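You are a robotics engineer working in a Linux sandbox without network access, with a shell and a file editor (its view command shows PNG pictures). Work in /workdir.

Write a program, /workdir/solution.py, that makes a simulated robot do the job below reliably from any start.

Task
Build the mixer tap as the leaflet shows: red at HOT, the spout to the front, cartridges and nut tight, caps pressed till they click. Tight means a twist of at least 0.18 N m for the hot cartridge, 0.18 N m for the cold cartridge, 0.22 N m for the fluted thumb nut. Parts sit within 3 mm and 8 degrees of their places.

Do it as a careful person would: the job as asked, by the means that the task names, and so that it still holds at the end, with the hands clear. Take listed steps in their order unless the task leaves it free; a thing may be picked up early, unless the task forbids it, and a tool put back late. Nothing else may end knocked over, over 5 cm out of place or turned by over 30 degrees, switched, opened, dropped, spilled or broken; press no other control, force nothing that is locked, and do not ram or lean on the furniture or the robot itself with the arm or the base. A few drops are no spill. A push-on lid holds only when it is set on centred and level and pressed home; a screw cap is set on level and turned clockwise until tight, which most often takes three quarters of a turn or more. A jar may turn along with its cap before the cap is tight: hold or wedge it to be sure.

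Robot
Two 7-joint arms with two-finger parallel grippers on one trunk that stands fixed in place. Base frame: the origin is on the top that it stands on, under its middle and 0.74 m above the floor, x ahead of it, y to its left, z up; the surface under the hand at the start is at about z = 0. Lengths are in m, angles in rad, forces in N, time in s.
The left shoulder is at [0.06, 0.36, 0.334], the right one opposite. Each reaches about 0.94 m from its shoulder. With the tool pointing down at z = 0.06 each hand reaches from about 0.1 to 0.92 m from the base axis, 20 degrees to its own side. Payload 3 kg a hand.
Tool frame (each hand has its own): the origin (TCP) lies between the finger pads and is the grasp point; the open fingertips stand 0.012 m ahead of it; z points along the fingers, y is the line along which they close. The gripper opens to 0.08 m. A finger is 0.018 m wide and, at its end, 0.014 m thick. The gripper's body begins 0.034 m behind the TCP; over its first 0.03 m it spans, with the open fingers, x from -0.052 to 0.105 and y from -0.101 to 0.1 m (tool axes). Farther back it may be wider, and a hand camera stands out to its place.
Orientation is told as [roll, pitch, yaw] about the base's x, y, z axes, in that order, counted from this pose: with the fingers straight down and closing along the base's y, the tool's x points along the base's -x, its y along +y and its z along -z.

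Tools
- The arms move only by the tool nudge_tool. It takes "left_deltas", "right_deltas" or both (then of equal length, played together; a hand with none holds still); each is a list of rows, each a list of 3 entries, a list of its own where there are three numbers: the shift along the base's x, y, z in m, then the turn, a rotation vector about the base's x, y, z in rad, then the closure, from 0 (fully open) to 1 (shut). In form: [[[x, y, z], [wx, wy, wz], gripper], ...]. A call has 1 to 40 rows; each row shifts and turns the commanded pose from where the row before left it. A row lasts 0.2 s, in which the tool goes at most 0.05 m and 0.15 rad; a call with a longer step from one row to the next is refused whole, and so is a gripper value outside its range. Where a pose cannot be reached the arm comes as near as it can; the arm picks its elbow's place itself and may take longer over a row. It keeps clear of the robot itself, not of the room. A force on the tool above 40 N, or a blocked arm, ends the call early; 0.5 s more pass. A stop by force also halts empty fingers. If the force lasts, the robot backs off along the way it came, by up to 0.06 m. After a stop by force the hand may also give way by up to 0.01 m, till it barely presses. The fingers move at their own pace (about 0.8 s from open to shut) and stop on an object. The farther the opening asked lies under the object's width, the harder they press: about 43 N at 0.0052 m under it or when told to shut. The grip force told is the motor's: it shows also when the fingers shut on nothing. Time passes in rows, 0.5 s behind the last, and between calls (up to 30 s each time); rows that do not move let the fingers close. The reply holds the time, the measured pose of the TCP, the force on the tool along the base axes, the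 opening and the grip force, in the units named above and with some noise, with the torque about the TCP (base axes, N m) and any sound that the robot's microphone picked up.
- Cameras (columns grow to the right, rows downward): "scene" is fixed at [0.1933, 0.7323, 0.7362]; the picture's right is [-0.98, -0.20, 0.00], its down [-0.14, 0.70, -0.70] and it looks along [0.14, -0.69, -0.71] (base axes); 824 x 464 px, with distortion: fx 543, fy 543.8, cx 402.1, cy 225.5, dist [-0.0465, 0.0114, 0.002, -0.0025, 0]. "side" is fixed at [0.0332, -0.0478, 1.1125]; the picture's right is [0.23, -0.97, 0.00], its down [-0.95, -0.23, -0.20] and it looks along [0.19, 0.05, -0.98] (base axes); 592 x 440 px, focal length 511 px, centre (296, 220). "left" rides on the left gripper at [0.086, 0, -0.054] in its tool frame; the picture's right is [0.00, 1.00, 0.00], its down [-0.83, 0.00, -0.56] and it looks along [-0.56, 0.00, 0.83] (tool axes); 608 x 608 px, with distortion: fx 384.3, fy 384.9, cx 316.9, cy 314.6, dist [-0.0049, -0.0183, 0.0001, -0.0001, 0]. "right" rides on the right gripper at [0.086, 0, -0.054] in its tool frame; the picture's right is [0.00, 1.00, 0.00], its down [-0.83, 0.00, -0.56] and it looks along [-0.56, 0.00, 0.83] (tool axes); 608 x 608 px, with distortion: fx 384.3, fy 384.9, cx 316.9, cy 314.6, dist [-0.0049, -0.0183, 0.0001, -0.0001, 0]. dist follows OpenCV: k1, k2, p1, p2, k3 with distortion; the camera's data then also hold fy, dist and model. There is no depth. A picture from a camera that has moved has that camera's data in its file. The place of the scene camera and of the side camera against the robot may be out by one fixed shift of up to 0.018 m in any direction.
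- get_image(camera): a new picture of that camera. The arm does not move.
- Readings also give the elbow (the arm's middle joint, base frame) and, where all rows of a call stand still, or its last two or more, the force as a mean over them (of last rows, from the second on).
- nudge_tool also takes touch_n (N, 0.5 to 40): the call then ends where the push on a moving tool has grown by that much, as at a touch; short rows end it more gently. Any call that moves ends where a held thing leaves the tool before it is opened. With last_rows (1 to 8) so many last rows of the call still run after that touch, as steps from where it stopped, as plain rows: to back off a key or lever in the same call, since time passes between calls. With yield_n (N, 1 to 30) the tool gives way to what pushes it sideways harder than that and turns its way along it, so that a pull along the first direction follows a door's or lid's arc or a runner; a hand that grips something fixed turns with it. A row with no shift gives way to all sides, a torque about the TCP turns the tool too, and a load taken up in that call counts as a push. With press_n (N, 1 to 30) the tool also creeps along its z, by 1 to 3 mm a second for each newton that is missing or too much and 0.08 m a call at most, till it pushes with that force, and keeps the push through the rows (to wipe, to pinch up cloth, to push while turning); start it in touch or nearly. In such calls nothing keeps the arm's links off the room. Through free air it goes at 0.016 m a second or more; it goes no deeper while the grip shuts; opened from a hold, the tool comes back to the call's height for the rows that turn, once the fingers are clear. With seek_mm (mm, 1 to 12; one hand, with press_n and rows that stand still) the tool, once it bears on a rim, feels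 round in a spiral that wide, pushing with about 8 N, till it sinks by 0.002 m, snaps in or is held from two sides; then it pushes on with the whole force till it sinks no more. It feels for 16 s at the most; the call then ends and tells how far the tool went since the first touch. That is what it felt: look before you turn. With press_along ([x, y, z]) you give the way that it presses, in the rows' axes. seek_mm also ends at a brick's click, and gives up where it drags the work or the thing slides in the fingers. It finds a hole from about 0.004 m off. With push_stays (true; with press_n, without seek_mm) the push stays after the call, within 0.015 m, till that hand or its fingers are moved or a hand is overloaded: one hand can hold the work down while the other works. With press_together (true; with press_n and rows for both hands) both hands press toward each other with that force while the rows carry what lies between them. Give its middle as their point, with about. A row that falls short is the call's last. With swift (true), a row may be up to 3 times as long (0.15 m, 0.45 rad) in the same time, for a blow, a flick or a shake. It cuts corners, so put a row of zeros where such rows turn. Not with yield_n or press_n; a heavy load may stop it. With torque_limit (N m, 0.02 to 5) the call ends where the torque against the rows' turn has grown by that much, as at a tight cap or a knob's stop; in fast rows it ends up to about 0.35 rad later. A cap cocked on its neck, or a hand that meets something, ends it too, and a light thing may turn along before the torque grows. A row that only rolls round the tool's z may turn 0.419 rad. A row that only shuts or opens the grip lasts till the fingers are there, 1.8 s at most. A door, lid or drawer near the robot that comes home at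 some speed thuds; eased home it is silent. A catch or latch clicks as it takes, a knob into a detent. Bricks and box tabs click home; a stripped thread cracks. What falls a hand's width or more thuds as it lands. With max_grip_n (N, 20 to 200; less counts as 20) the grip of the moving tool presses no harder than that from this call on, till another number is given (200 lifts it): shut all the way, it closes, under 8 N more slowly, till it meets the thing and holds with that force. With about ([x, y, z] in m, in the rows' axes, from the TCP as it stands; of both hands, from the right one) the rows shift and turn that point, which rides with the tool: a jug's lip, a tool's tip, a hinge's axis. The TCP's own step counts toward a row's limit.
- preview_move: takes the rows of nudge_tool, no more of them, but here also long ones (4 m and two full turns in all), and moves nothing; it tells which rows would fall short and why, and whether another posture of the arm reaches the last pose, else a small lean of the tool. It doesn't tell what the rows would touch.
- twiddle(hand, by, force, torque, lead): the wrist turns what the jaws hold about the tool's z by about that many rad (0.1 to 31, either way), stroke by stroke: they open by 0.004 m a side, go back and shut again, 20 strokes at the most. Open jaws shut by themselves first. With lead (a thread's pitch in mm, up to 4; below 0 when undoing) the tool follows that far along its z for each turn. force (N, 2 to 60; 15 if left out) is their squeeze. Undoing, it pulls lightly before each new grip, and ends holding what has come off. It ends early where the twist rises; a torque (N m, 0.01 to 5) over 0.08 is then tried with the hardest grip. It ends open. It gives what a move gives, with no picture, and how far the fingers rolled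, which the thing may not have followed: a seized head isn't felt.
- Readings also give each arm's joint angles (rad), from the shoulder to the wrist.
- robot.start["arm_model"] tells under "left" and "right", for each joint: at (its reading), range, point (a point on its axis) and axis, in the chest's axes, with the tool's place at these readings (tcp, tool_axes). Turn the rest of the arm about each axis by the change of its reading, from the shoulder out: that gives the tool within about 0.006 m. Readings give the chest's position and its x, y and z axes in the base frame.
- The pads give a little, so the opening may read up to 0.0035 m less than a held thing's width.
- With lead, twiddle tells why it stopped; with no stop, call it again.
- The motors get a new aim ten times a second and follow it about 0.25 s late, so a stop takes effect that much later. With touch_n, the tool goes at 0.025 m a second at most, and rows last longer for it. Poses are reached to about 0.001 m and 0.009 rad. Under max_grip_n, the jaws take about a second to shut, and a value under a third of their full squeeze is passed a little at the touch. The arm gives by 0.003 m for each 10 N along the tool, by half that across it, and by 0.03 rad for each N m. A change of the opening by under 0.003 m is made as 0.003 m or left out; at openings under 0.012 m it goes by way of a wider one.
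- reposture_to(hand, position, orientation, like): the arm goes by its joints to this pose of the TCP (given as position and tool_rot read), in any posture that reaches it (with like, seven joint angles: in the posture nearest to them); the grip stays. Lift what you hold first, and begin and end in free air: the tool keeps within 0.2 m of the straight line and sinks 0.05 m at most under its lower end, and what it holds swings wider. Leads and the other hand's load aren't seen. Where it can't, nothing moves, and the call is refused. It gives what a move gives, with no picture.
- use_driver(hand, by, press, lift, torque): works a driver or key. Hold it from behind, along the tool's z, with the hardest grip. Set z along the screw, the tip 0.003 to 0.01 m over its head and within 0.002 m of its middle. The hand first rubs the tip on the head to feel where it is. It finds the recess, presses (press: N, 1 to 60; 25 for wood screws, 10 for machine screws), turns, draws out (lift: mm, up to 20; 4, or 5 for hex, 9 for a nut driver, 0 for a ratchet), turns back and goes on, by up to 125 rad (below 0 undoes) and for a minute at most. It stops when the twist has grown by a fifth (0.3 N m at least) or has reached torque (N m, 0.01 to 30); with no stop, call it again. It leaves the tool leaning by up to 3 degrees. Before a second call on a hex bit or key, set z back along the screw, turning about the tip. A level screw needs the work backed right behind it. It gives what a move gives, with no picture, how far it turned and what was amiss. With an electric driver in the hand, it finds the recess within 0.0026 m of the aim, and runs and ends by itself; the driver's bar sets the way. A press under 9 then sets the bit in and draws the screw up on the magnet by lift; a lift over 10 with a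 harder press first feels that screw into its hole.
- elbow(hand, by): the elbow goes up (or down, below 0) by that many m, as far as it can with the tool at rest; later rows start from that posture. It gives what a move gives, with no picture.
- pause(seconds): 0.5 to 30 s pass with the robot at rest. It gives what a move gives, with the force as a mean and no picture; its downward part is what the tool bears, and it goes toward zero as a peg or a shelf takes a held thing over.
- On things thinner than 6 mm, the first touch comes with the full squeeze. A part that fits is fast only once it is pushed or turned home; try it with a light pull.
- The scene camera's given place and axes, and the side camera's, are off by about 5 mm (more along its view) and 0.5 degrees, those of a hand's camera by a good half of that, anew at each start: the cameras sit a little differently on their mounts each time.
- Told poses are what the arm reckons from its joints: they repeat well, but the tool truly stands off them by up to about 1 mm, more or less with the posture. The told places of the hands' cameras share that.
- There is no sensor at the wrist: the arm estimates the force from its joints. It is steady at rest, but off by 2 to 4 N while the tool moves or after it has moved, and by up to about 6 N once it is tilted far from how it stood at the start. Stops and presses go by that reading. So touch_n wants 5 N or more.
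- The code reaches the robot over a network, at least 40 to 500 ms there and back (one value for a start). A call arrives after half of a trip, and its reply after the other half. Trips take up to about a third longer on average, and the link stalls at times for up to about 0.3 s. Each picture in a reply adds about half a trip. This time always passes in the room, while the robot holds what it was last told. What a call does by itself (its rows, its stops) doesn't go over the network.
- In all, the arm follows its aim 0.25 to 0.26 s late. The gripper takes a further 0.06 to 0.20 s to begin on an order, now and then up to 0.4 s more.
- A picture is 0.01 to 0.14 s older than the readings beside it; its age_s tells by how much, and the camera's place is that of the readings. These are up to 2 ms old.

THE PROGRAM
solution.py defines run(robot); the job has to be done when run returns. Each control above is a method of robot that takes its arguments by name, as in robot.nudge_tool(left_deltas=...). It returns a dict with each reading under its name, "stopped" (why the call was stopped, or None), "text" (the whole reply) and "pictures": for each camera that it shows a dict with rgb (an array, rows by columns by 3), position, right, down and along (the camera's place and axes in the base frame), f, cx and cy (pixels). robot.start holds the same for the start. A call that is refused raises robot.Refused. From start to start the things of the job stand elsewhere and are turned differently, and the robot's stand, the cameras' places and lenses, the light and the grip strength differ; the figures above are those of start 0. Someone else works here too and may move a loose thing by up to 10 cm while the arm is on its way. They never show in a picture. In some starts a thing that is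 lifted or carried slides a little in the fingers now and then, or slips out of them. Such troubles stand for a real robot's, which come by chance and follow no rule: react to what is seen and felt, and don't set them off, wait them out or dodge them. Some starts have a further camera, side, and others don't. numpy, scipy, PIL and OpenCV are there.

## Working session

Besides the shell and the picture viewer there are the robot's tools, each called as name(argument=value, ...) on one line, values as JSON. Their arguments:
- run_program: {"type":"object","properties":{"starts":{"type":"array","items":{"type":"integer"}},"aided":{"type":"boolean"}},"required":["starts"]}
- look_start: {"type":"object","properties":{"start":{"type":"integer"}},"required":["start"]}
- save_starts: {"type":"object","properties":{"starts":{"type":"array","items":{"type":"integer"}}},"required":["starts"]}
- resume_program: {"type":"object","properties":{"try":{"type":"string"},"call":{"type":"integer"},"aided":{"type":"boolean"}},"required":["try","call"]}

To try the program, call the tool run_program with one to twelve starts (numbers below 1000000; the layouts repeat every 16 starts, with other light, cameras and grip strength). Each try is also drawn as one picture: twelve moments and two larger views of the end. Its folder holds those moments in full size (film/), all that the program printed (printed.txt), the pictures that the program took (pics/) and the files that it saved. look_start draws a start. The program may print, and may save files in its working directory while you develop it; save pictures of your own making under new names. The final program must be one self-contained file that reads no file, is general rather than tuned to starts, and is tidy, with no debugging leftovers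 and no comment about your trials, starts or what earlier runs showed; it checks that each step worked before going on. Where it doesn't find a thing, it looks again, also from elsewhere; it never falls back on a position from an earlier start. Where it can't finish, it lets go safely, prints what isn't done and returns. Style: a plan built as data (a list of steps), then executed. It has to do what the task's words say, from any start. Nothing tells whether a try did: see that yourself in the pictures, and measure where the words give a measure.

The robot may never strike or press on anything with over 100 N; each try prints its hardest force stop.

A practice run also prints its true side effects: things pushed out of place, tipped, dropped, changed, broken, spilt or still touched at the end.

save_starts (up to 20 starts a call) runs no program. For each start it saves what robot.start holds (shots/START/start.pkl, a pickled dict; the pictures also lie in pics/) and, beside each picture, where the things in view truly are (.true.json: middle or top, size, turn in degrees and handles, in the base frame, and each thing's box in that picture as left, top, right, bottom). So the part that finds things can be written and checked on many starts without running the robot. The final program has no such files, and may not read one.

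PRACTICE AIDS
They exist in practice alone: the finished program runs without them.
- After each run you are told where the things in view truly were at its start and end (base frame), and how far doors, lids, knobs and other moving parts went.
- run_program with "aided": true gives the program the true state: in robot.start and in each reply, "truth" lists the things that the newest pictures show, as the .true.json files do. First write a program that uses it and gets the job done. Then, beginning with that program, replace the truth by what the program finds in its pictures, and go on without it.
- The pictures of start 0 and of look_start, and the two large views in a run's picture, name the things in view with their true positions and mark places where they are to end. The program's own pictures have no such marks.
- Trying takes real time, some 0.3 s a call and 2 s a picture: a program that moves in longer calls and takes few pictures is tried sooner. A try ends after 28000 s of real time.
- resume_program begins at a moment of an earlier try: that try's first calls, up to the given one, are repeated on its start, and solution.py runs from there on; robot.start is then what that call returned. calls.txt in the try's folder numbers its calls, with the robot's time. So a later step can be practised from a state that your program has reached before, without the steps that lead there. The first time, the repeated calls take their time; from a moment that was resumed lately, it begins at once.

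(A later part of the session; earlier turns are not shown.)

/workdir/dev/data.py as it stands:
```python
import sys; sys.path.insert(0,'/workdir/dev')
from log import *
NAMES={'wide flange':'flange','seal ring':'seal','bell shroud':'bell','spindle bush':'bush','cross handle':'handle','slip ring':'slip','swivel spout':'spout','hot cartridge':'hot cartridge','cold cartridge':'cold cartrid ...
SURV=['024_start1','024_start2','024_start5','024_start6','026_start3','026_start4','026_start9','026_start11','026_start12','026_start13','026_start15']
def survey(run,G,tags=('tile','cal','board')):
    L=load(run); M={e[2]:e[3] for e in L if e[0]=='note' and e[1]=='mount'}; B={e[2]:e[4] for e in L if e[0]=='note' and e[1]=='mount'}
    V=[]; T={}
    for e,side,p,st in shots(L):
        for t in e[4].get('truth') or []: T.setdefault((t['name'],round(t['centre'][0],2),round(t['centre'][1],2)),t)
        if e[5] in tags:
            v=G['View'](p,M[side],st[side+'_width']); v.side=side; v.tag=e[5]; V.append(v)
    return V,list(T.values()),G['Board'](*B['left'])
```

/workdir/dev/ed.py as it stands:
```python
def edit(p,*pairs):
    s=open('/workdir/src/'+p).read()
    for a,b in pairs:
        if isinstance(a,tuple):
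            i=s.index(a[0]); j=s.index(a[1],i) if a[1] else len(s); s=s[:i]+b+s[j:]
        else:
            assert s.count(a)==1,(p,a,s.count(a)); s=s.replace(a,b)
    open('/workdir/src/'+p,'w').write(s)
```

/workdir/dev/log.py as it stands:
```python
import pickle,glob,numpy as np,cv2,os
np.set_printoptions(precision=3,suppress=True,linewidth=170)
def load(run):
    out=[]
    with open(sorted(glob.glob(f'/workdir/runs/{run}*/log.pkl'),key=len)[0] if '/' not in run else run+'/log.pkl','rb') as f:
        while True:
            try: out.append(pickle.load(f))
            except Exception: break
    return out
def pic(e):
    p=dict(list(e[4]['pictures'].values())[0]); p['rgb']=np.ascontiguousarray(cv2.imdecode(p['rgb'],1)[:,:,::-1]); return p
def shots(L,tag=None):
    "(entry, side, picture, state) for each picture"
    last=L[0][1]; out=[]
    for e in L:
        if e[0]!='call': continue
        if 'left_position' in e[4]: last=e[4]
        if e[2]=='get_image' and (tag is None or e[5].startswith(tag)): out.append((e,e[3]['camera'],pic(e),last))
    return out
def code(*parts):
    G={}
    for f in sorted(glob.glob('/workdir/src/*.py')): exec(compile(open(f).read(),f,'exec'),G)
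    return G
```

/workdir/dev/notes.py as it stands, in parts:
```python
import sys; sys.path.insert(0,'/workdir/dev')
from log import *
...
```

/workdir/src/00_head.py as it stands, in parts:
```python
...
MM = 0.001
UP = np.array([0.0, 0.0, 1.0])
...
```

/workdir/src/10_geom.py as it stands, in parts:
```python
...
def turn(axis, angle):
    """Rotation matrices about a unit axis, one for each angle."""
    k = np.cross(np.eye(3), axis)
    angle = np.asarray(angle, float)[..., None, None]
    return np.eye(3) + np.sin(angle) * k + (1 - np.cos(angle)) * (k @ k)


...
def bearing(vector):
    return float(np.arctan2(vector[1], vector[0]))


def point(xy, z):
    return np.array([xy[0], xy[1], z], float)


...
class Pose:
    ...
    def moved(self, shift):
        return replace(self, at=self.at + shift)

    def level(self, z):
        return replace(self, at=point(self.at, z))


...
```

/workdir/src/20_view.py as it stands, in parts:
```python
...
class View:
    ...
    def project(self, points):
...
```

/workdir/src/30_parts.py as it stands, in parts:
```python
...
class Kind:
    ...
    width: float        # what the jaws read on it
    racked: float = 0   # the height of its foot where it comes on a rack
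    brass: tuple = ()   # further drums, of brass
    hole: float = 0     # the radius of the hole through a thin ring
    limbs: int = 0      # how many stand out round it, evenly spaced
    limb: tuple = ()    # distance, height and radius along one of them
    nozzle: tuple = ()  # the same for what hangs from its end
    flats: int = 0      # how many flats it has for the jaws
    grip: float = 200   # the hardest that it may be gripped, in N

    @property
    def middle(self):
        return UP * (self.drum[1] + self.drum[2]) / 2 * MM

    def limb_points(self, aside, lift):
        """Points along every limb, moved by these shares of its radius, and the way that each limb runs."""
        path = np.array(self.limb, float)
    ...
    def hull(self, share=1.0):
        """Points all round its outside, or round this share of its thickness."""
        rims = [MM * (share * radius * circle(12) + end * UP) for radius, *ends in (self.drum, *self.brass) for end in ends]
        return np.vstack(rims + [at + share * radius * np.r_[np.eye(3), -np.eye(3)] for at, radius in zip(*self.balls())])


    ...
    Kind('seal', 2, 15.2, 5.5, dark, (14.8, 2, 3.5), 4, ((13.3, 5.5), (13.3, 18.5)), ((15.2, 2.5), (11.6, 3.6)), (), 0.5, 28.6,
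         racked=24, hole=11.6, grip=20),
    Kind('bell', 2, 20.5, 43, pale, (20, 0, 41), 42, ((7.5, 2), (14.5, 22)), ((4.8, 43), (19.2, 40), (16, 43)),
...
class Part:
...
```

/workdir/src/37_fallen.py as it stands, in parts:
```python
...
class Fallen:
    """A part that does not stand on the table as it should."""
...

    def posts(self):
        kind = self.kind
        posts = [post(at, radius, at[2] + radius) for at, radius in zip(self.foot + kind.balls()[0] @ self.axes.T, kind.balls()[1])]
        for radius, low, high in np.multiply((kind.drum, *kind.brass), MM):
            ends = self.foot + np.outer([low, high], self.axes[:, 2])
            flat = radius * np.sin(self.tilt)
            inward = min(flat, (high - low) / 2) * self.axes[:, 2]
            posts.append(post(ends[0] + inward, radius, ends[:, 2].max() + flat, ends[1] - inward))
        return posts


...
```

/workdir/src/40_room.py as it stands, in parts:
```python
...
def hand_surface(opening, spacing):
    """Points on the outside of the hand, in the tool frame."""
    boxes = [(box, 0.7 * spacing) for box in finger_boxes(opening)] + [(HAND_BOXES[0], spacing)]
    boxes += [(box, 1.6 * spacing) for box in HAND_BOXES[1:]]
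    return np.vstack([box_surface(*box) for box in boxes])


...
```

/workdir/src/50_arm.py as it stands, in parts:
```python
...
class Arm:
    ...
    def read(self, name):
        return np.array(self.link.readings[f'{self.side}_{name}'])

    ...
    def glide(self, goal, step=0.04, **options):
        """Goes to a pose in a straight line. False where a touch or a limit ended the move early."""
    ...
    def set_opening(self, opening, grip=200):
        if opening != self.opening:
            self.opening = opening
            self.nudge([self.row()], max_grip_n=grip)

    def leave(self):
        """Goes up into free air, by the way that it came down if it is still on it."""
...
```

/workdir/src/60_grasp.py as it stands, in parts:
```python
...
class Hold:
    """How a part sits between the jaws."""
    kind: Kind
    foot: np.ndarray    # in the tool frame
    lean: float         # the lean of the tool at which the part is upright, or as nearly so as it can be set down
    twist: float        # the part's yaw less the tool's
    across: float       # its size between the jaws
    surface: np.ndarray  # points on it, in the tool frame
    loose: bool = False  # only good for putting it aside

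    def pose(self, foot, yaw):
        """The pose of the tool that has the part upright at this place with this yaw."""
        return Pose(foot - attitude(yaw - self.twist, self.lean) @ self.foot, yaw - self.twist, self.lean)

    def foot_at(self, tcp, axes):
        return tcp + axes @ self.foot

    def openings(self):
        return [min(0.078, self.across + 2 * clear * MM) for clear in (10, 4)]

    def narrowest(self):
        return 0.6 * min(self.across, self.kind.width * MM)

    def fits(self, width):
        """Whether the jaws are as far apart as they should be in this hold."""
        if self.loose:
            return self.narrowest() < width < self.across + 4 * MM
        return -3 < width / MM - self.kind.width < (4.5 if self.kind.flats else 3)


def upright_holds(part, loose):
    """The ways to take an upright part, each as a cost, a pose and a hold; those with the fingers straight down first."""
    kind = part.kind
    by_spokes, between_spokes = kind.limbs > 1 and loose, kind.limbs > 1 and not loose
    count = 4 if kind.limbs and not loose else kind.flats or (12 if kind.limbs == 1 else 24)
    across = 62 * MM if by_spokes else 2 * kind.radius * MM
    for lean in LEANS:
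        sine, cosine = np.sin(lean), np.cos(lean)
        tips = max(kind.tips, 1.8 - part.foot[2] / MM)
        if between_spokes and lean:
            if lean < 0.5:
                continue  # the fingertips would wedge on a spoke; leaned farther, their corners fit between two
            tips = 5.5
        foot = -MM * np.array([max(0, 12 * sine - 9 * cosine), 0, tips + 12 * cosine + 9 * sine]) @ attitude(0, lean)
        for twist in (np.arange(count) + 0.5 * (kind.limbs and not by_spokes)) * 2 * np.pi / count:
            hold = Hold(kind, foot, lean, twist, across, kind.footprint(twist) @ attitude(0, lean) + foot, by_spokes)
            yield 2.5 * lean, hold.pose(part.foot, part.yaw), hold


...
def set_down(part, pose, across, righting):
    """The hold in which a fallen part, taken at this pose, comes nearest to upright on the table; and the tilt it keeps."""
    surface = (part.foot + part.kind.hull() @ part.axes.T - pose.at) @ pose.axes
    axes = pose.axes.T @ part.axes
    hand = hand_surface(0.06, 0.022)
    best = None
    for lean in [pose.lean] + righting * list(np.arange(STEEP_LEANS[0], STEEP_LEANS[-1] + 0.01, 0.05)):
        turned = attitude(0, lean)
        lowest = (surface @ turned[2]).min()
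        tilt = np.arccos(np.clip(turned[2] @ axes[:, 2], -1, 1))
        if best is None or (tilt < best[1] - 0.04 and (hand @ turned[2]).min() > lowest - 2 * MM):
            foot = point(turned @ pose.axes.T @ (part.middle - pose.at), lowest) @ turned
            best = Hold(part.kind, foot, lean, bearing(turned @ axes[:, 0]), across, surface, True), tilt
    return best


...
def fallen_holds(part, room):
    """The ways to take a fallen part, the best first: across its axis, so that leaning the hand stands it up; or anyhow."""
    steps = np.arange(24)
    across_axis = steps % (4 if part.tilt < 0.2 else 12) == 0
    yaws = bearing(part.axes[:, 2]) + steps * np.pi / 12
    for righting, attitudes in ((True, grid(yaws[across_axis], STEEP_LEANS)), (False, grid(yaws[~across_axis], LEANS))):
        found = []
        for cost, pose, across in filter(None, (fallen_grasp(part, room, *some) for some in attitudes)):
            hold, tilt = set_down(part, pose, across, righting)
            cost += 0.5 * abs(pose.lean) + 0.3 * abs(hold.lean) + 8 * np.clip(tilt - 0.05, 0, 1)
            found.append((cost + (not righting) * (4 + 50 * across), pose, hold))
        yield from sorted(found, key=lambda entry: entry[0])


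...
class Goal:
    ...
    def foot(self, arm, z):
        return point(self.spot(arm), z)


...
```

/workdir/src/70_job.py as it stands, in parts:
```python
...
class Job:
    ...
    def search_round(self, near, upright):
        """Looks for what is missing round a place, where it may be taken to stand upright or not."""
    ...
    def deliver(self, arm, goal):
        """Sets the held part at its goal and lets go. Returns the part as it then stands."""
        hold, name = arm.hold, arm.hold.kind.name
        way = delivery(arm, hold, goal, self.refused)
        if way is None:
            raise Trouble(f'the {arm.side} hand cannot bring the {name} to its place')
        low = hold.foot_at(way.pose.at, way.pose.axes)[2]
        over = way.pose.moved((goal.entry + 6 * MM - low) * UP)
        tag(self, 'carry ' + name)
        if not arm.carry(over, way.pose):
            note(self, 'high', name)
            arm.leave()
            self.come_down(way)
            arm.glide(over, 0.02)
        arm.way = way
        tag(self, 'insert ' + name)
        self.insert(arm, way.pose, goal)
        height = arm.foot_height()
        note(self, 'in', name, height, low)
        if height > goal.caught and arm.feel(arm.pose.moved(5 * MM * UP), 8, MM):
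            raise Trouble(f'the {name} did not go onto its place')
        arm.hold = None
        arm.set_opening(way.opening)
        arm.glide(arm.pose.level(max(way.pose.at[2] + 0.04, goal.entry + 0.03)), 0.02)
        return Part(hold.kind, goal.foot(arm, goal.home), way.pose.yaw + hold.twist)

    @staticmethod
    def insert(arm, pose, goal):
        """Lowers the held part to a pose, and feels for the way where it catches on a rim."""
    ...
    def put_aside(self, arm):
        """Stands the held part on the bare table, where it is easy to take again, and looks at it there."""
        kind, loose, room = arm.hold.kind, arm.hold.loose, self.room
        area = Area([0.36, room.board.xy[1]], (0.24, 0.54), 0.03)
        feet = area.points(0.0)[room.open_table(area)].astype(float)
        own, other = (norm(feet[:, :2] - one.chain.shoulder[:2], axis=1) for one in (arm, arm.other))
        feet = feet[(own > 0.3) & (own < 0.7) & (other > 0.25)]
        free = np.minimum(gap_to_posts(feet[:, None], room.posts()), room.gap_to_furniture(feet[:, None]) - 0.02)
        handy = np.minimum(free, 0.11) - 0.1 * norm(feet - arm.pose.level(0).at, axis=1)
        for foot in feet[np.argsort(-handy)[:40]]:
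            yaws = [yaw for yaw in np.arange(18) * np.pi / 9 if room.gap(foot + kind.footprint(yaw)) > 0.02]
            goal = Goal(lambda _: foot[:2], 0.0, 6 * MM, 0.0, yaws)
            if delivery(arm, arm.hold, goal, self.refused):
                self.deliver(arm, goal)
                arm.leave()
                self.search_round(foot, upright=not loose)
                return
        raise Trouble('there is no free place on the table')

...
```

View /workdir/tmp/a.png

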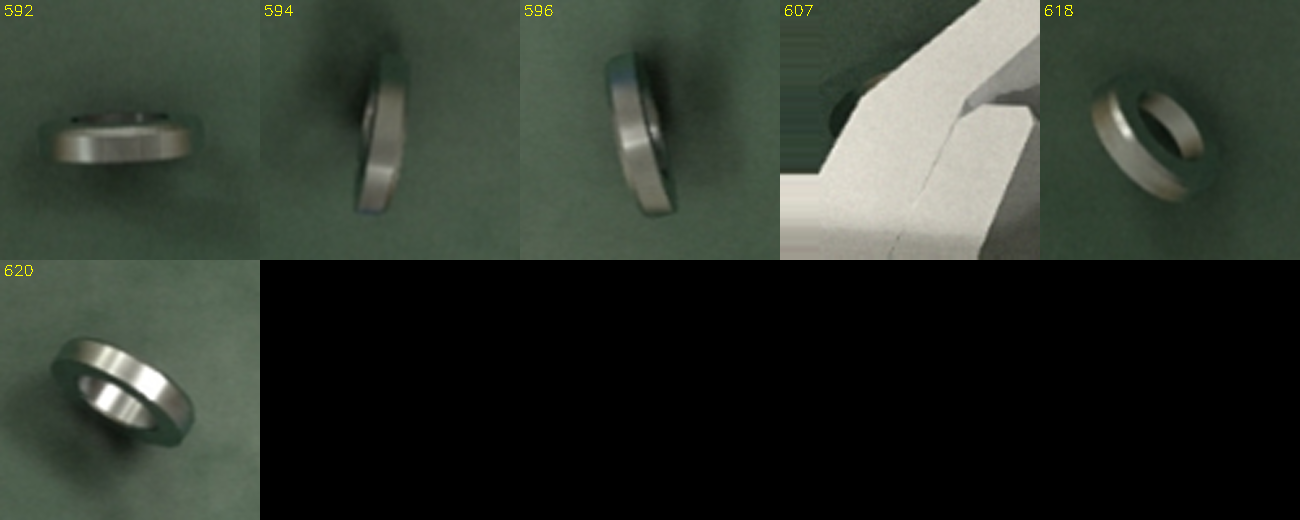

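```bash
cd /workdir; python - <<'E'
import sys; sys.path.insert(0,'dev')
from ed import edit
edit('30_parts.py',
('''    grip: float = 200 ''','''    squashed: float = 0  # what the jaws read on a soft ring with nothing inside it
    grip: float = 200 '''),
('hole=11.6, grip=20','hole=11.6, squashed=13.5, grip=20'))
edit('37_fallen.py',
('''    def posts(self):
        kind = self.kind
''','''    def moved(self, shift, rotation):
        return replace(self, foot=shift + rotation @ self.foot, axes=rotation @ self.axes)

    def on_edge(self):
        """A flat round part as it stands when it is let go nearly on its edge; None for any other."""
        kind = self.kind
        if kind.limbs or kind.height > kind.radius or abs(self.tilt - np.pi / 2) > 0.19:
            return None
        axes = turn(UP, bearing(self.axes[:, 2])) @ turn([0, 1, 0], np.pi / 2)
        return Fallen(kind, point(self.middle, kind.drum[0] * MM) - axes @ kind.middle, axes)

    def posts(self):
        kind = self.kind
'''))
edit('60_grasp.py',
('''    loose: bool = False  # only good for putting it aside
''','''    loose: bool = False  # only good for putting it aside
    fallen: Fallen = None  # a part that is not held upright, in the tool frame
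'''),
('''        return 0.6 * min(self.across, self.kind.width * MM)
''','''        return 0.6 * min(self.across, (self.kind.squashed or self.kind.width) * MM)
'''),
('''        return -3 < width / MM - self.kind.width < (4.5 if self.kind.flats else 3)
''','''        kind = self.kind
        return (kind.squashed or kind.width) - 3 < width / MM < kind.width + (4.5 if kind.flats else 3)
'''),
('''        if between_spokes and lean:
''','''        if kind.height < 6 and tips > kind.tips and 0 < lean < 0.6:
            continue  # the fingertips' edges would slant up over so thin a ring
        if between_spokes and lean:
'''),
(('''    surface = (part.foot + part.kind.hull()''','''    hand = hand_surface(0.06'''),'''    held = part.moved(-pose.at @ pose.axes, pose.axes.T)
    surface, axes = held.foot + part.kind.hull() @ held.axes.T, held.axes
'''),
('point(turned @ pose.axes.T @ (part.middle - pose.at), lowest)','point(turned @ held.middle, lowest)'),
('across, surface, True), tilt','across, surface, True, held), tilt'),
('''            cost += 0.5 * abs(pose.lean) + 0.3 * abs(hold.lean) + 8 * np.clip(tilt - 0.05, 0, 1)
            found.append((cost + (not righting) * (4 + 50 * across), pose, hold))
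''','''            cost += 8 * max(0, tilt - 0.05) + 5 * (tilt > 1.73) if righting else 10 + 50 * across
            found.append((cost + 0.5 * abs(pose.lean) + 0.3 * abs(hold.lean), pose, hold))
'''))
edit('70_job.py',
('''        hold, name = arm.hold, arm.hold.kind.name
        way = delivery''','''        hold, name, home = arm.hold, arm.hold.kind.name, goal.foot(arm, goal.home)
        if hold.kind.squashed and arm.read('width') < (hold.kind.width - 2) * MM:  # it drops home as it springs round
            goal = replace(goal, home=goal.entry + MM, caught=goal.entry + 4 * MM)
        way = delivery'''),
('''        arm.hold = None
        arm.set_opening(way.opening)
        arm.glide(arm.pose.level(max(way.pose.at[2] + 0.04, goal.entry + 0.03)), 0.02)
        return Part(hold.kind, goal.foot(arm, goal.home), way.pose.yaw + hold.twist)
''','''        part = hold.fallen.moved(arm.pose.at, arm.axes) if hold.fallen else Part(hold.kind, home, way.pose.yaw + hold.twist)
        arm.hold = None
        arm.set_opening(way.opening)
        arm.glide(arm.pose.level(max(way.pose.at[2] + 0.04, goal.entry + 0.03)), 0.02)
        return part
'''),
('''                self.deliver(arm, goal)
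                arm.leave()
                self.search_round(foot, upright=not loose)
                return
''','''                part = self.deliver(arm, goal)
                arm.leave()
                if isinstance(part, Fallen) and part.on_edge():  # a picture would not tell which face is its top
                    room.parts.append(part.on_edge())
                else:
                    self.search_round(foot, upright=not loose)
                return
'''))
E
bash dev/mk.sh; cat dev/inject.py >> solution.py; echo 'Butter.P = 1; del PLAN[5:]' >> solution.py; python -m py_compile solution.py
```

```text
2320 solution.py
```

run_program(starts=[0,3,6,10,13], aided=true)

```text
start 0: the program ran to its end; ended at 542 s after 255 calls; force stops 0; side effects: none; picture: runs/034_start0/film.png
truly, at the start (base frame, m): wide flange middle [0.416, 0.374, 0.005], turned -162.0 degrees; seal ring middle [0.239, 0.346, 0.027], turned -62.0 degrees; bell shroud middle [0.419, 0.202, 0.022], turned -146.0 degrees; spindle bush middle [0.091, 0.0, 0.006], turned 59.0 degrees; cross handle middle [0.122, 0.138, 0.007], turned 32.0 degrees; slip ring middle [0.289, 0.251, 0.027], turned -62.0 degrees; wide flange middle [0.325, -0.433, 0.005], turned 21.0 degrees; seal ring middle [0.17, -0.241, 0.027], turned -76.0 degrees; bell shroud middle [0.27, -0.125, 0.022], turned -177.0 degrees; spindle bush middle [0.291, -0.217, 0.006], turned -59.0 degrees; cross handle middle [0.456, 0.099, 0.007], turned -169.0 degrees; slip ring middle [0.196, -0.346, 0.027], turned -76.0 degrees; swivel spout middle [0.258, 0.068, 0.023], turned -168.0 degrees; hot cartridge middle [0.264, 0.299, 0.034], turned -62.0 degrees; index cap middle [0.46, 0.308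, 0.006], turned -88.0 degrees; cold cartridge middle [0.183, -0.293, 0.034], turned -76.0 degrees
truly, at the end (base frame, m): wide flange middle [0.37, 0.048, 0.029], turned 142.0 degrees; seal ring middle [0.37, 0.048, 0.049], turned 0.0 degrees; bell shroud middle [0.419, 0.202, 0.022], turned -146.0 degrees; spindle bush middle [0.091, 0.0, 0.006], turned 59.0 degrees; cross handle middle [0.122, 0.138, 0.007], turned 32.0 degrees; slip ring middle [0.289, 0.251, 0.027], turned -62.0 degrees; wide flange middle [0.37, -0.108, 0.029], turned 55.0 degrees; seal ring middle [0.37, -0.108, 0.049], turned 141.0 degrees; bell shroud middle [0.27, -0.125, 0.022], turned -177.0 degrees; spindle bush middle [0.291, -0.217, 0.006], turned -59.0 degrees; cross handle middle [0.456, 0.099, 0.007], turned -169.0 degrees; slip ring middle [0.196, -0.346, 0.027], turned -76.0 degrees; swivel spout middle [0.258, 0.068, 0.023], turned -168.0 degrees; hot cartridge middle [0.264, 0.299, 0.034], turned -62.0 degrees; index cap middle [0.46, 0.308, 0.006], turned -88.0 degrees; cold cartridge middle [0.183, -0.293, 0.034], turned -76.0 degrees
dropped flange; While trying to set the flange on the hot seat: the flange slipped out of the left hand.
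dropped flange; While trying to set the flange on the cold seat: the flange slipped out of the right hand.
While trying to set the flange on the cold seat: the jaws did not close on the flange as they should.
dropped seal; While trying to set the seal on the hot seat: the seal slipped out of the left hand.
dropped seal; While trying to set the seal on the cold seat: the seal slipped out of the right hand.
The tap is built.
real 377 cpu 67

start 3: the program ran to its end; ended at 656 s after 282 calls; force stops 0; side effects: none; picture: runs/034_start3/film.png
truly, at the start (base frame, m): wide flange middle [0.185, 0.187, 0.005], turned 76.0 degrees; seal ring middle [0.313, 0.402, 0.027], turned -110.0 degrees; bell shroud middle [0.388, 0.514, 0.022], turned -179.0 degrees; spindle bush middle [0.476, 0.382, 0.006], turned -124.0 degrees; cross handle middle [0.071, 0.174, 0.007], turned -68.0 degrees; slip ring middle [0.276, 0.301, 0.027], turned -110.0 degrees; wide flange middle [0.496, -0.331, 0.005], turned -117.0 degrees; seal ring middle [0.144, -0.079, 0.027], turned -106.0 degrees; bell shroud middle [0.487, -0.15, 0.022], turned -134.0 degrees; spindle bush middle [0.17, 0.012, 0.006], turned 124.0 degrees; cross handle middle [0.241, -0.387, 0.007], turned 109.0 degrees; slip ring middle [0.114, -0.183, 0.027], turned -106.0 degrees; swivel spout middle [0.273, 0.155, 0.023], turned -10.0 degrees; hot cartridge middle [0.294, 0.352, 0.034], turned -110.0 degrees; index cap middle [0.537, 0.289, 0.006], turned -66.0 degrees; cold cartridge middle [0.129, -0.131, 0.034], turned -106.0 degrees
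truly, at the end (base frame, m): wide flange middle [0.369, 0.148, 0.029], turned 27.0 degrees; seal ring middle [0.37, 0.148, 0.049], turned -163.0 degrees; bell shroud middle [0.388, 0.514, 0.022], turned -179.0 degrees; spindle bush middle [0.476, 0.382, 0.006], turned -124.0 degrees; cross handle middle [0.071, 0.174, 0.007], turned -68.0 degrees; slip ring middle [0.276, 0.301, 0.027], turned -110.0 degrees; wide flange middle [0.369, -0.008, 0.029], turned -44.0 degrees; seal ring middle [0.37, -0.008, 0.049], turned -158.0 degrees; bell shroud middle [0.487, -0.15, 0.022], turned -134.0 degrees; spindle bush middle [0.17, 0.012, 0.006], turned 124.0 degrees; cross handle middle [0.241, -0.387, 0.007], turned 109.0 degrees; slip ring middle [0.114, -0.183, 0.027], turned -106.0 degrees; swivel spout middle [0.272, 0.155, 0.023], turned -10.0 degrees; hot cartridge middle [0.294, 0.352, 0.034], turned -110.0 degrees; index cap middle [0.537, 0.289, 0.006], turned -66.0 degrees; cold cartridge middle [0.129, -0.131, 0.034], turned -106.0 degrees
dropped flange; While trying to set the flange on the hot seat: the flange slipped out of the right hand.
While trying to set the flange on the hot seat: the flange slipped out of the left hand.
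While trying to set the flange on the hot seat: the flange slipped out of the right hand.
dropped flange; While trying to set the flange on the cold seat: the flange slipped out of the right hand.
dropped seal; While trying to set the seal on the hot seat: the seal slipped out of the right hand.
dropped seal; While trying to set the seal on the cold seat: the seal slipped out of the right hand.
The tap is built.
real 485 cpu 118

start 6: the program ran to its end; ended at 697 s after 324 calls; force stops 0; side effects: none; picture: runs/034_start6/film.png
truly, at the start (base frame, m): wide flange middle [0.089, -0.06, 0.005], turned 22.0 degrees; seal ring middle [0.262, 0.041, 0.027], turned -58.0 degrees; bell shroud middle [0.35, 0.212, 0.022], turned 37.0 degrees; spindle bush middle [0.396, 0.033, 0.006], turned 159.0 degrees; cross handle middle [0.154, 0.128, 0.007], turned -114.0 degrees; slip ring middle [0.319, -0.051, 0.027], turned -58.0 degrees; wide flange middle [0.509, -0.31, 0.005], turned 3.0 degrees; seal ring middle [0.145, -0.471, 0.027], turned -60.0 degrees; bell shroud middle [0.538, -0.496, 0.022], turned -91.0 degrees; spindle bush middle [0.295, -0.251, 0.006], turned 46.0 degrees; cross handle middle [0.494, -0.103, 0.007], turned -5.0 degrees; slip ring middle [0.199, -0.565, 0.027], turned -60.0 degrees; swivel spout middle [0.212, -0.244, 0.023], turned -23.0 degrees; hot cartridge middle [0.29, -0.005, 0.034], turned -58.0 degrees; index cap middle [0.275, 0.11, 0.006], turned 27.0 degrees; cold cartridge middle [0.172, -0.518, 0.034], turned -60.0 degrees
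truly, at the end (base frame, m): wide flange middle [0.369, -0.152, 0.029], turned 62.0 degrees; seal ring middle [0.37, -0.152, 0.049], turned 131.0 degrees; bell shroud middle [0.35, 0.212, 0.022], turned 37.0 degrees; spindle bush middle [0.396, 0.033, 0.006], turned 159.0 degrees; cross handle middle [0.154, 0.128, 0.007], turned -114.0 degrees; slip ring middle [0.319, -0.051, 0.027], turned -58.0 degrees; wide flange middle [0.369, -0.308, 0.029], turned 37.0 degrees; seal ring middle [0.37, -0.308, 0.049], turned -79.0 degrees; bell shroud middle [0.538, -0.496, 0.022], turned -91.0 degrees; spindle bush middle [0.295, -0.251, 0.006], turned 46.0 degrees; cross handle middle [0.494, -0.103, 0.007], turned -5.0 degrees; slip ring middle [0.199, -0.565, 0.027], turned -60.0 degrees; swivel spout middle [0.212, -0.244, 0.023], turned -23.0 degrees; hot cartridge middle [0.29, -0.005, 0.034], turned -58.0 degrees; index cap middle [0.275, 0.11, 0.006], turned 27.0 degrees; cold cartridge middle [0.134, -0.71, 0.013], turned 17.0 degrees
dropped flange; While trying to set the flange on the hot seat: the flange slipped out of the right hand.
While trying to set the flange on the hot seat: the flange slipped out of the right hand.
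dropped flange; While trying to set the flange on the cold seat: the flange slipped out of the right hand.
dropped seal; While trying to set the seal on the hot seat: the seal slipped out of the right hand.
dropped cold cartridge; While trying to set the seal on the cold seat: the cold cartridge slipped out of the right hand.
The tap is built.
real 481 cpu 85

start 10: the program ran to its end; ended at 640 s after 301 calls; force stops 0; side effects: none; picture: runs/034_start10/film.png
truly, at the start (base frame, m): wide flange middle [0.229, 0.339, 0.005], turned 174.0 degrees; seal ring middle [0.317, 0.31, 0.027], turned -74.0 degrees; bell shroud middle [0.23, 0.2, 0.022], turned 17.0 degrees; spindle bush middle [0.219, -0.057, 0.006], turned 94.0 degrees; cross handle middle [0.152, 0.062, 0.007], turned -163.0 degrees; slip ring middle [0.347, 0.206, 0.027], turned -74.0 degrees; wide flange middle [0.226, -0.486, 0.005], turned -173.0 degrees; seal ring middle [0.244, -0.258, 0.027], turned -97.0 degrees; bell shroud middle [0.168, -0.169, 0.022], turned -162.0 degrees; spindle bush middle [0.455, -0.385, 0.006], turned 38.0 degrees; cross handle middle [0.45, -0.198, 0.007], turned 111.0 degrees; slip ring middle [0.232, -0.365, 0.027], turned -97.0 degrees; swivel spout middle [0.24, 0.067, 0.023], turned -1.0 degrees; hot cartridge middle [0.332, 0.258, 0.034], turned -74.0 degrees; index cap middle [0.409, 0.228, 0.006], turned -35.0 degrees; cold cartridge middle [0.238, -0.311, 0.034], turned -97.0 degrees
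truly, at the end (base frame, m): wide flange middle [0.37, 0.049, 0.029], turned -100.0 degrees; seal ring middle [0.37, 0.048, 0.049], turned -104.0 degrees; bell shroud middle [0.23, 0.2, 0.022], turned 17.0 degrees; spindle bush middle [0.219, -0.057, 0.006], turned 94.0 degrees; cross handle middle [0.152, 0.062, 0.007], turned -163.0 degrees; slip ring middle [0.347, 0.206, 0.027], turned -74.0 degrees; wide flange middle [0.37, -0.108, 0.029], turned -178.0 degrees; seal ring middle [0.368, -0.107, 0.05], turned 104.0 degrees; bell shroud middle [0.168, -0.169, 0.022], turned -162.0 degrees; spindle bush middle [0.455, -0.385, 0.006], turned 38.0 degrees; cross handle middle [0.45, -0.198, 0.007], turned 111.0 degrees; slip ring middle [0.232, -0.365, 0.027], turned -97.0 degrees; swivel spout middle [0.24, 0.067, 0.023], turned -1.0 degrees; hot cartridge middle [0.332, 0.258, 0.034], turned -74.0 degrees; index cap middle [0.409, 0.228, 0.006], turned -35.0 degrees; cold cartridge middle [0.238, -0.311, 0.034], turned -97.0 degrees
dropped flange; While trying to set the flange on the hot seat: the flange slipped out of the right hand.
While trying to set the flange on the hot seat: the hand met something on its way down to the flange.
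dropped flange; While trying to set the flange on the cold seat: the flange slipped out of the right hand.
dropped seal; While trying to set the seal on the hot seat: the seal slipped out of the right hand.
dropped seal; While trying to set the seal on the cold seat: the seal slipped out of the left hand.
While trying to set the seal on the cold seat: the right arm cannot reach down there.
The tap is built.
real 442 cpu 75

start 13: the program ran to its end; ended at 506 s after 254 calls; force stops 0; side effects: none; picture: runs/034_start13/film.png
truly, at the start (base frame, m): wide flange middle [0.52, -0.066, 0.005], turned -106.0 degrees; seal ring middle [0.091, 0.139, 0.027], turned -61.0 degrees; bell shroud middle [0.114, -0.074, 0.022], turned 33.0 degrees; spindle bush middle [0.417, 0.056, 0.006], turned -101.0 degrees; cross handle middle [0.358, 0.128, 0.007], turned -23.0 degrees; slip ring middle [0.143, 0.044, 0.027], turned -61.0 degrees; wide flange middle [0.378, -0.597, 0.005], turned -1.0 degrees; seal ring middle [0.247, -0.35, 0.027], turned -121.0 degrees; bell shroud middle [0.112, -0.159, 0.022], turned 53.0 degrees; spindle bush middle [0.461, -0.126, 0.006], turned 143.0 degrees; cross handle middle [0.526, -0.167, 0.007], turned 168.0 degrees; slip ring middle [0.193, -0.443, 0.027], turned -121.0 degrees; swivel spout middle [0.235, -0.042, 0.023], turned 5.0 degrees; hot cartridge middle [0.117, 0.092, 0.034], turned -61.0 degrees; index cap middle [0.365, 0.059, 0.006], turned -93.0 degrees; cold cartridge middle [0.22, -0.396, 0.034], turned -121.0 degrees
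truly, at the end (base frame, m): wide flange middle [0.369, -0.052, 0.029], turned -158.0 degrees; seal ring middle [0.37, -0.208, 0.049], turned -141.0 degrees; bell shroud middle [0.114, -0.074, 0.022], turned 33.0 degrees; spindle bush middle [0.417, 0.056, 0.006], turned -101.0 degrees; cross handle middle [0.358, 0.128, 0.007], turned -23.0 degrees; slip ring middle [0.143, 0.044, 0.027], turned -61.0 degrees; wide flange middle [0.369, -0.207, 0.029], turned 77.0 degrees; seal ring middle [0.37, -0.052, 0.049], turned -46.0 degrees; bell shroud middle [0.112, -0.159, 0.022], turned 53.0 degrees; spindle bush middle [0.461, -0.126, 0.006], turned 143.0 degrees; cross handle middle [0.526, -0.167, 0.007], turned 168.0 degrees; slip ring middle [0.193, -0.443, 0.027], turned -121.0 degrees; swivel spout middle [0.235, -0.042, 0.023], turned 5.0 degrees; hot cartridge middle [0.117, 0.092, 0.034], turned -61.0 degrees; index cap middle [0.365, 0.059, 0.006], turned -93.0 degrees; cold cartridge middle [0.22, -0.396, 0.034], turned -121.0 degrees
dropped flange; While trying to set the flange on the hot seat: the flange slipped out of the left hand.
While trying to set the flange on the hot seat: the flange slipped out of the left hand.
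dropped flange; While trying to set the flange on the cold seat: the flange slipped out of the right hand.
dropped seal; While trying to set the seal on the hot seat: the seal slipped out of the right hand.
The tap is built.
real 358 cpu 59
```

```bash
cd /workdir; for r in 3 6 10; do python dev/notes.py 034_start$r | cut -c1-110 | grep -v "slipped" | tr '\n' ';' ; echo; echo; done; python - <<'E'
import sys; sys.path.insert(0,'/workdir/dev')
from log import *
ims=[]
G=code()
for r in (0,3,6,10,13):
    L=load(f'034_start{r}'); notes=[e for e in L if e[0]=='note' and e[1]=='done' and e[2]=='seal']
    mount={e[2]:e[3] for e in L if e[0]=='note' and e[1]=='mount'}
    for (e,side,p,st),n in zip(shots(L,'done seal'),notes):
        v=G['View'](p,mount[side],0.04); u=v.project(n[3]+[0,0,.003])
        im=cv2.resize(cv2.getRectSubPix(p['rgb'],(130,130),tuple(map(float,u))),(280,280),interpolation=cv2.INTER_CUBIC)[:,:,::-1].copy()
        t=min((t for t in e[4]['truth'] if 'seal' in t['name']),key=lambda t:np.linalg.norm(t['centre']-n[3]))
        cv2.putText(im,f"{r} t{t['tilt']} {((t['centre']-n[3])*1e3).round(1)}",(3,15),0,0.5,(0,255,255)); ims.append(im)
cv2.imwrite('tmp/a.png',np.vstack([np.hstack(ims[:5]),np.hstack(ims[5:10])]))
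E
```

```text
45 plan flange right [186, 187, 15] yaw 0.0 lean 0.2 ;55 drop flange 11 15;70 sift flange 0.93>0.95 [296, 158, 18] t142 | true [296, 158, 18] t142;70 plan flange left [299, 157, 24] yaw -0.3 lean 0.2 ASIDE;92 sift flange 1.22>1.18 [350, 245, 6] t179 | true [350, 245, 5] t180;92 plan flange right [350, 245, 14] yaw 1.7 lean 0.0 ASIDE;116 sift flange 0.86>0.85 [298, 174, 23] t53 | true [298, 174, 23] t53;116 plan flange left [303, 172, 28] yaw -0.3 lean 0.2 ASIDE;126 in flange 0.2/0.0;142 sift flange 1.27>1.13 [599, 395, 5] t0 | true [599, 395, 5] t0;142 plan flange left [599, 395, 14] yaw 1.0 lean 0 ;153 in flange 24.3/24.0;158 plan flange right [495, -330, 14] yaw -0.8 lean 0 ;169 drop flange 14 29;183 sift flange 1.22>1.08 [382, -186, 5] t0 | true [382, -186, 5] t0;183 plan flange right [382, -186, 14] yaw -3.2 lean 0 ;194 in flange 24.4/24.0;199 plan seal right [312, 402, 39] yaw -1.7 lean 0.35 ;209 drop seal 6 26;224 sift seal 1.10>0.96 [349, 343, 2] t0 | true [350, 343, 3] t0;224 plan seal right [349, 343, 14] yaw -3.7 lean 0 ;236 in seal 50.5/51.4;241 plan seal right [146, -80, 38] yaw -4.2 lean 0.2 ;251 drop seal 13 22;265 sift seal 1.16>1.00 [319, -84, -1] t0 | true [319, -84, 3] t0;265 plan seal right [319, -84, 14] yaw -5.5 lean 0 ;276 in seal 51.3/51.4;

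44 plan flange right [507, -309, 14] yaw -3.9 lean 0 ;55 drop flange 16 21;69 sift flange 1.11>1.02 [531, -157, 5] t179 | true [531, -158, 5] t180;69 plan flange right [531, -157, 18] yaw -0.4 lean -0.35 ASIDE;91 sift flange 1.15>0.94 [512, -259, 8] t0 | true [512, -260, 5] t180;91 plan flange right [512, -259, 14] yaw 3.1 lean 0.0 ASIDE;101 in flange 3.5/3.5;117 sift flange 1.18>1.07 [510, -632, 8] t173 | true [510, -632, 5] t180;117 plan flange right [511, -631, 16] yaw 0.3 lean -0.45 ASIDE;128 in flange 4.0/1.8;132 plan flange right [507, -632, 29] yaw 0.2 lean -0.45 ASIDE;143 in flange 3.4/3.5;159 sift flange 1.24>1.10 [512, -631, 6] t0 | true [512, -631, 5] t0;159 plan flange right [95, -62, 16] yaw 0.0 lean 0.95 ;170 in flange 24.0/24.0;175 plan flange right [512, -631, 15] yaw -3.8 lean 0.2 ;185 drop flange 13 30;199 sift flange 1.24>1.10 [397, -498, 6] t0 | true [397, -498, 5] t0;199 plan flange right [397, -498, 15] yaw -0.4 lean 0.2 ;210 in flange 24.9/24.0;215 plan seal right [262, 40, 37] yaw -0.5 lean 0 ;225 drop seal 3 25;240 sift seal 1.19>1.13 [265, 30, 24] t28 | true [265, 30, 25] t29;240 plan seal left [265, 29, 31] yaw -1.4 lean 0.2 ASIDE;250 in seal 3.3/3.5;267 sift seal 1.22>1.09 [152, -60, 3] t0 | true [152, -61, 3] t0;267 plan seal right [152, -60, 14] yaw -3.4 lean 0 ;278 in seal 51.1/51.4;288 pre cold cartridge [174, -515, 6] [172, -518, 6] face 0.64 | true [172, -518, 34] t0;293 drop cold cartridge 13 16;307 sift cold cartridge 1.00>0.88 [133, -708, 14] t93 | true [134, -710, 13] t90;307 plan seal right [149, -475, 39] yaw -1.0 lean 0.95 ;318 in seal 46.0/46.0;

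62 plan flange right [227, 338, 17] yaw -0.3 lean 0.65 ;73 drop flange 18 25;88 sift flange 1.21>1.12 [334, 134, 5] t0 | true [334, 134, 5] t0;88 plan flange left [334, 134, 14] yaw -1.5 lean 0 ;96 TROUBLE the hand met something on its way down to the flange;102 plan flange left [358, 151, 14] yaw -1.8 lean 0 ;112 in flange 24.1/24.0;117 plan flange right [224, -487, 17] yaw -0.5 lean 0.65 ;128 drop flange 37 40;142 sift flange 1.07>1.09 [414, -164, 15] t27 | true [415, -164, 16] t26;142 plan flange left [418, -170, 19] yaw -1.0 lean 0.35 ASIDE;153 in flange 2.7/3.5;169 sift flange 1.26>1.19 [450, 351, 5] t0 | true [450, 351, 5] t0;169 plan flange left [450, 351, 14] yaw -7.0 lean 0 ;180 in flange 23.9/24.0;185 plan seal right [318, 310, 37] yaw -3.7 lean 0 ;196 drop seal 14 25;211 sift seal 1.14>0.97 [345, 158, 3] t0 | true [345, 158, 3] t0;211 plan seal left [345, 158, 14] yaw -2.0 lean 0 ;216 pre seal [345, 158, 0] [345, 157, 0] face 0.38 | true [345, 158, 3] t0;222 in seal 51.2/51.4;227 plan seal left [243, -260, 39] yaw 0.7 lean 0.5 ;232 pre seal [243, -260, 24] [244, -257, 24] face 0.92 | true [244, -258, 27] t0;237 drop seal 10 19;252 sift seal 1.07>0.96 [320, -163, 9] t40 | true [320, -163, 11] t39;252 plan seal left [314, -168, 17] yaw -2.4 lean 0.35 ASIDE;263 in seal 3.3/3.5;280 sift seal 1.23>1.12 [122, -69, 0] t0 | true [121, -68, 3] t0;280 plan seal right [122, -69, 14] yaw -3.7 lean 0 ;283 TROUBLE the right arm cannot reach down there;283 plan seal left [122, -69, 17] yaw -0.5 lean 0.65 ;295 in seal 50.9/51.4;
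```

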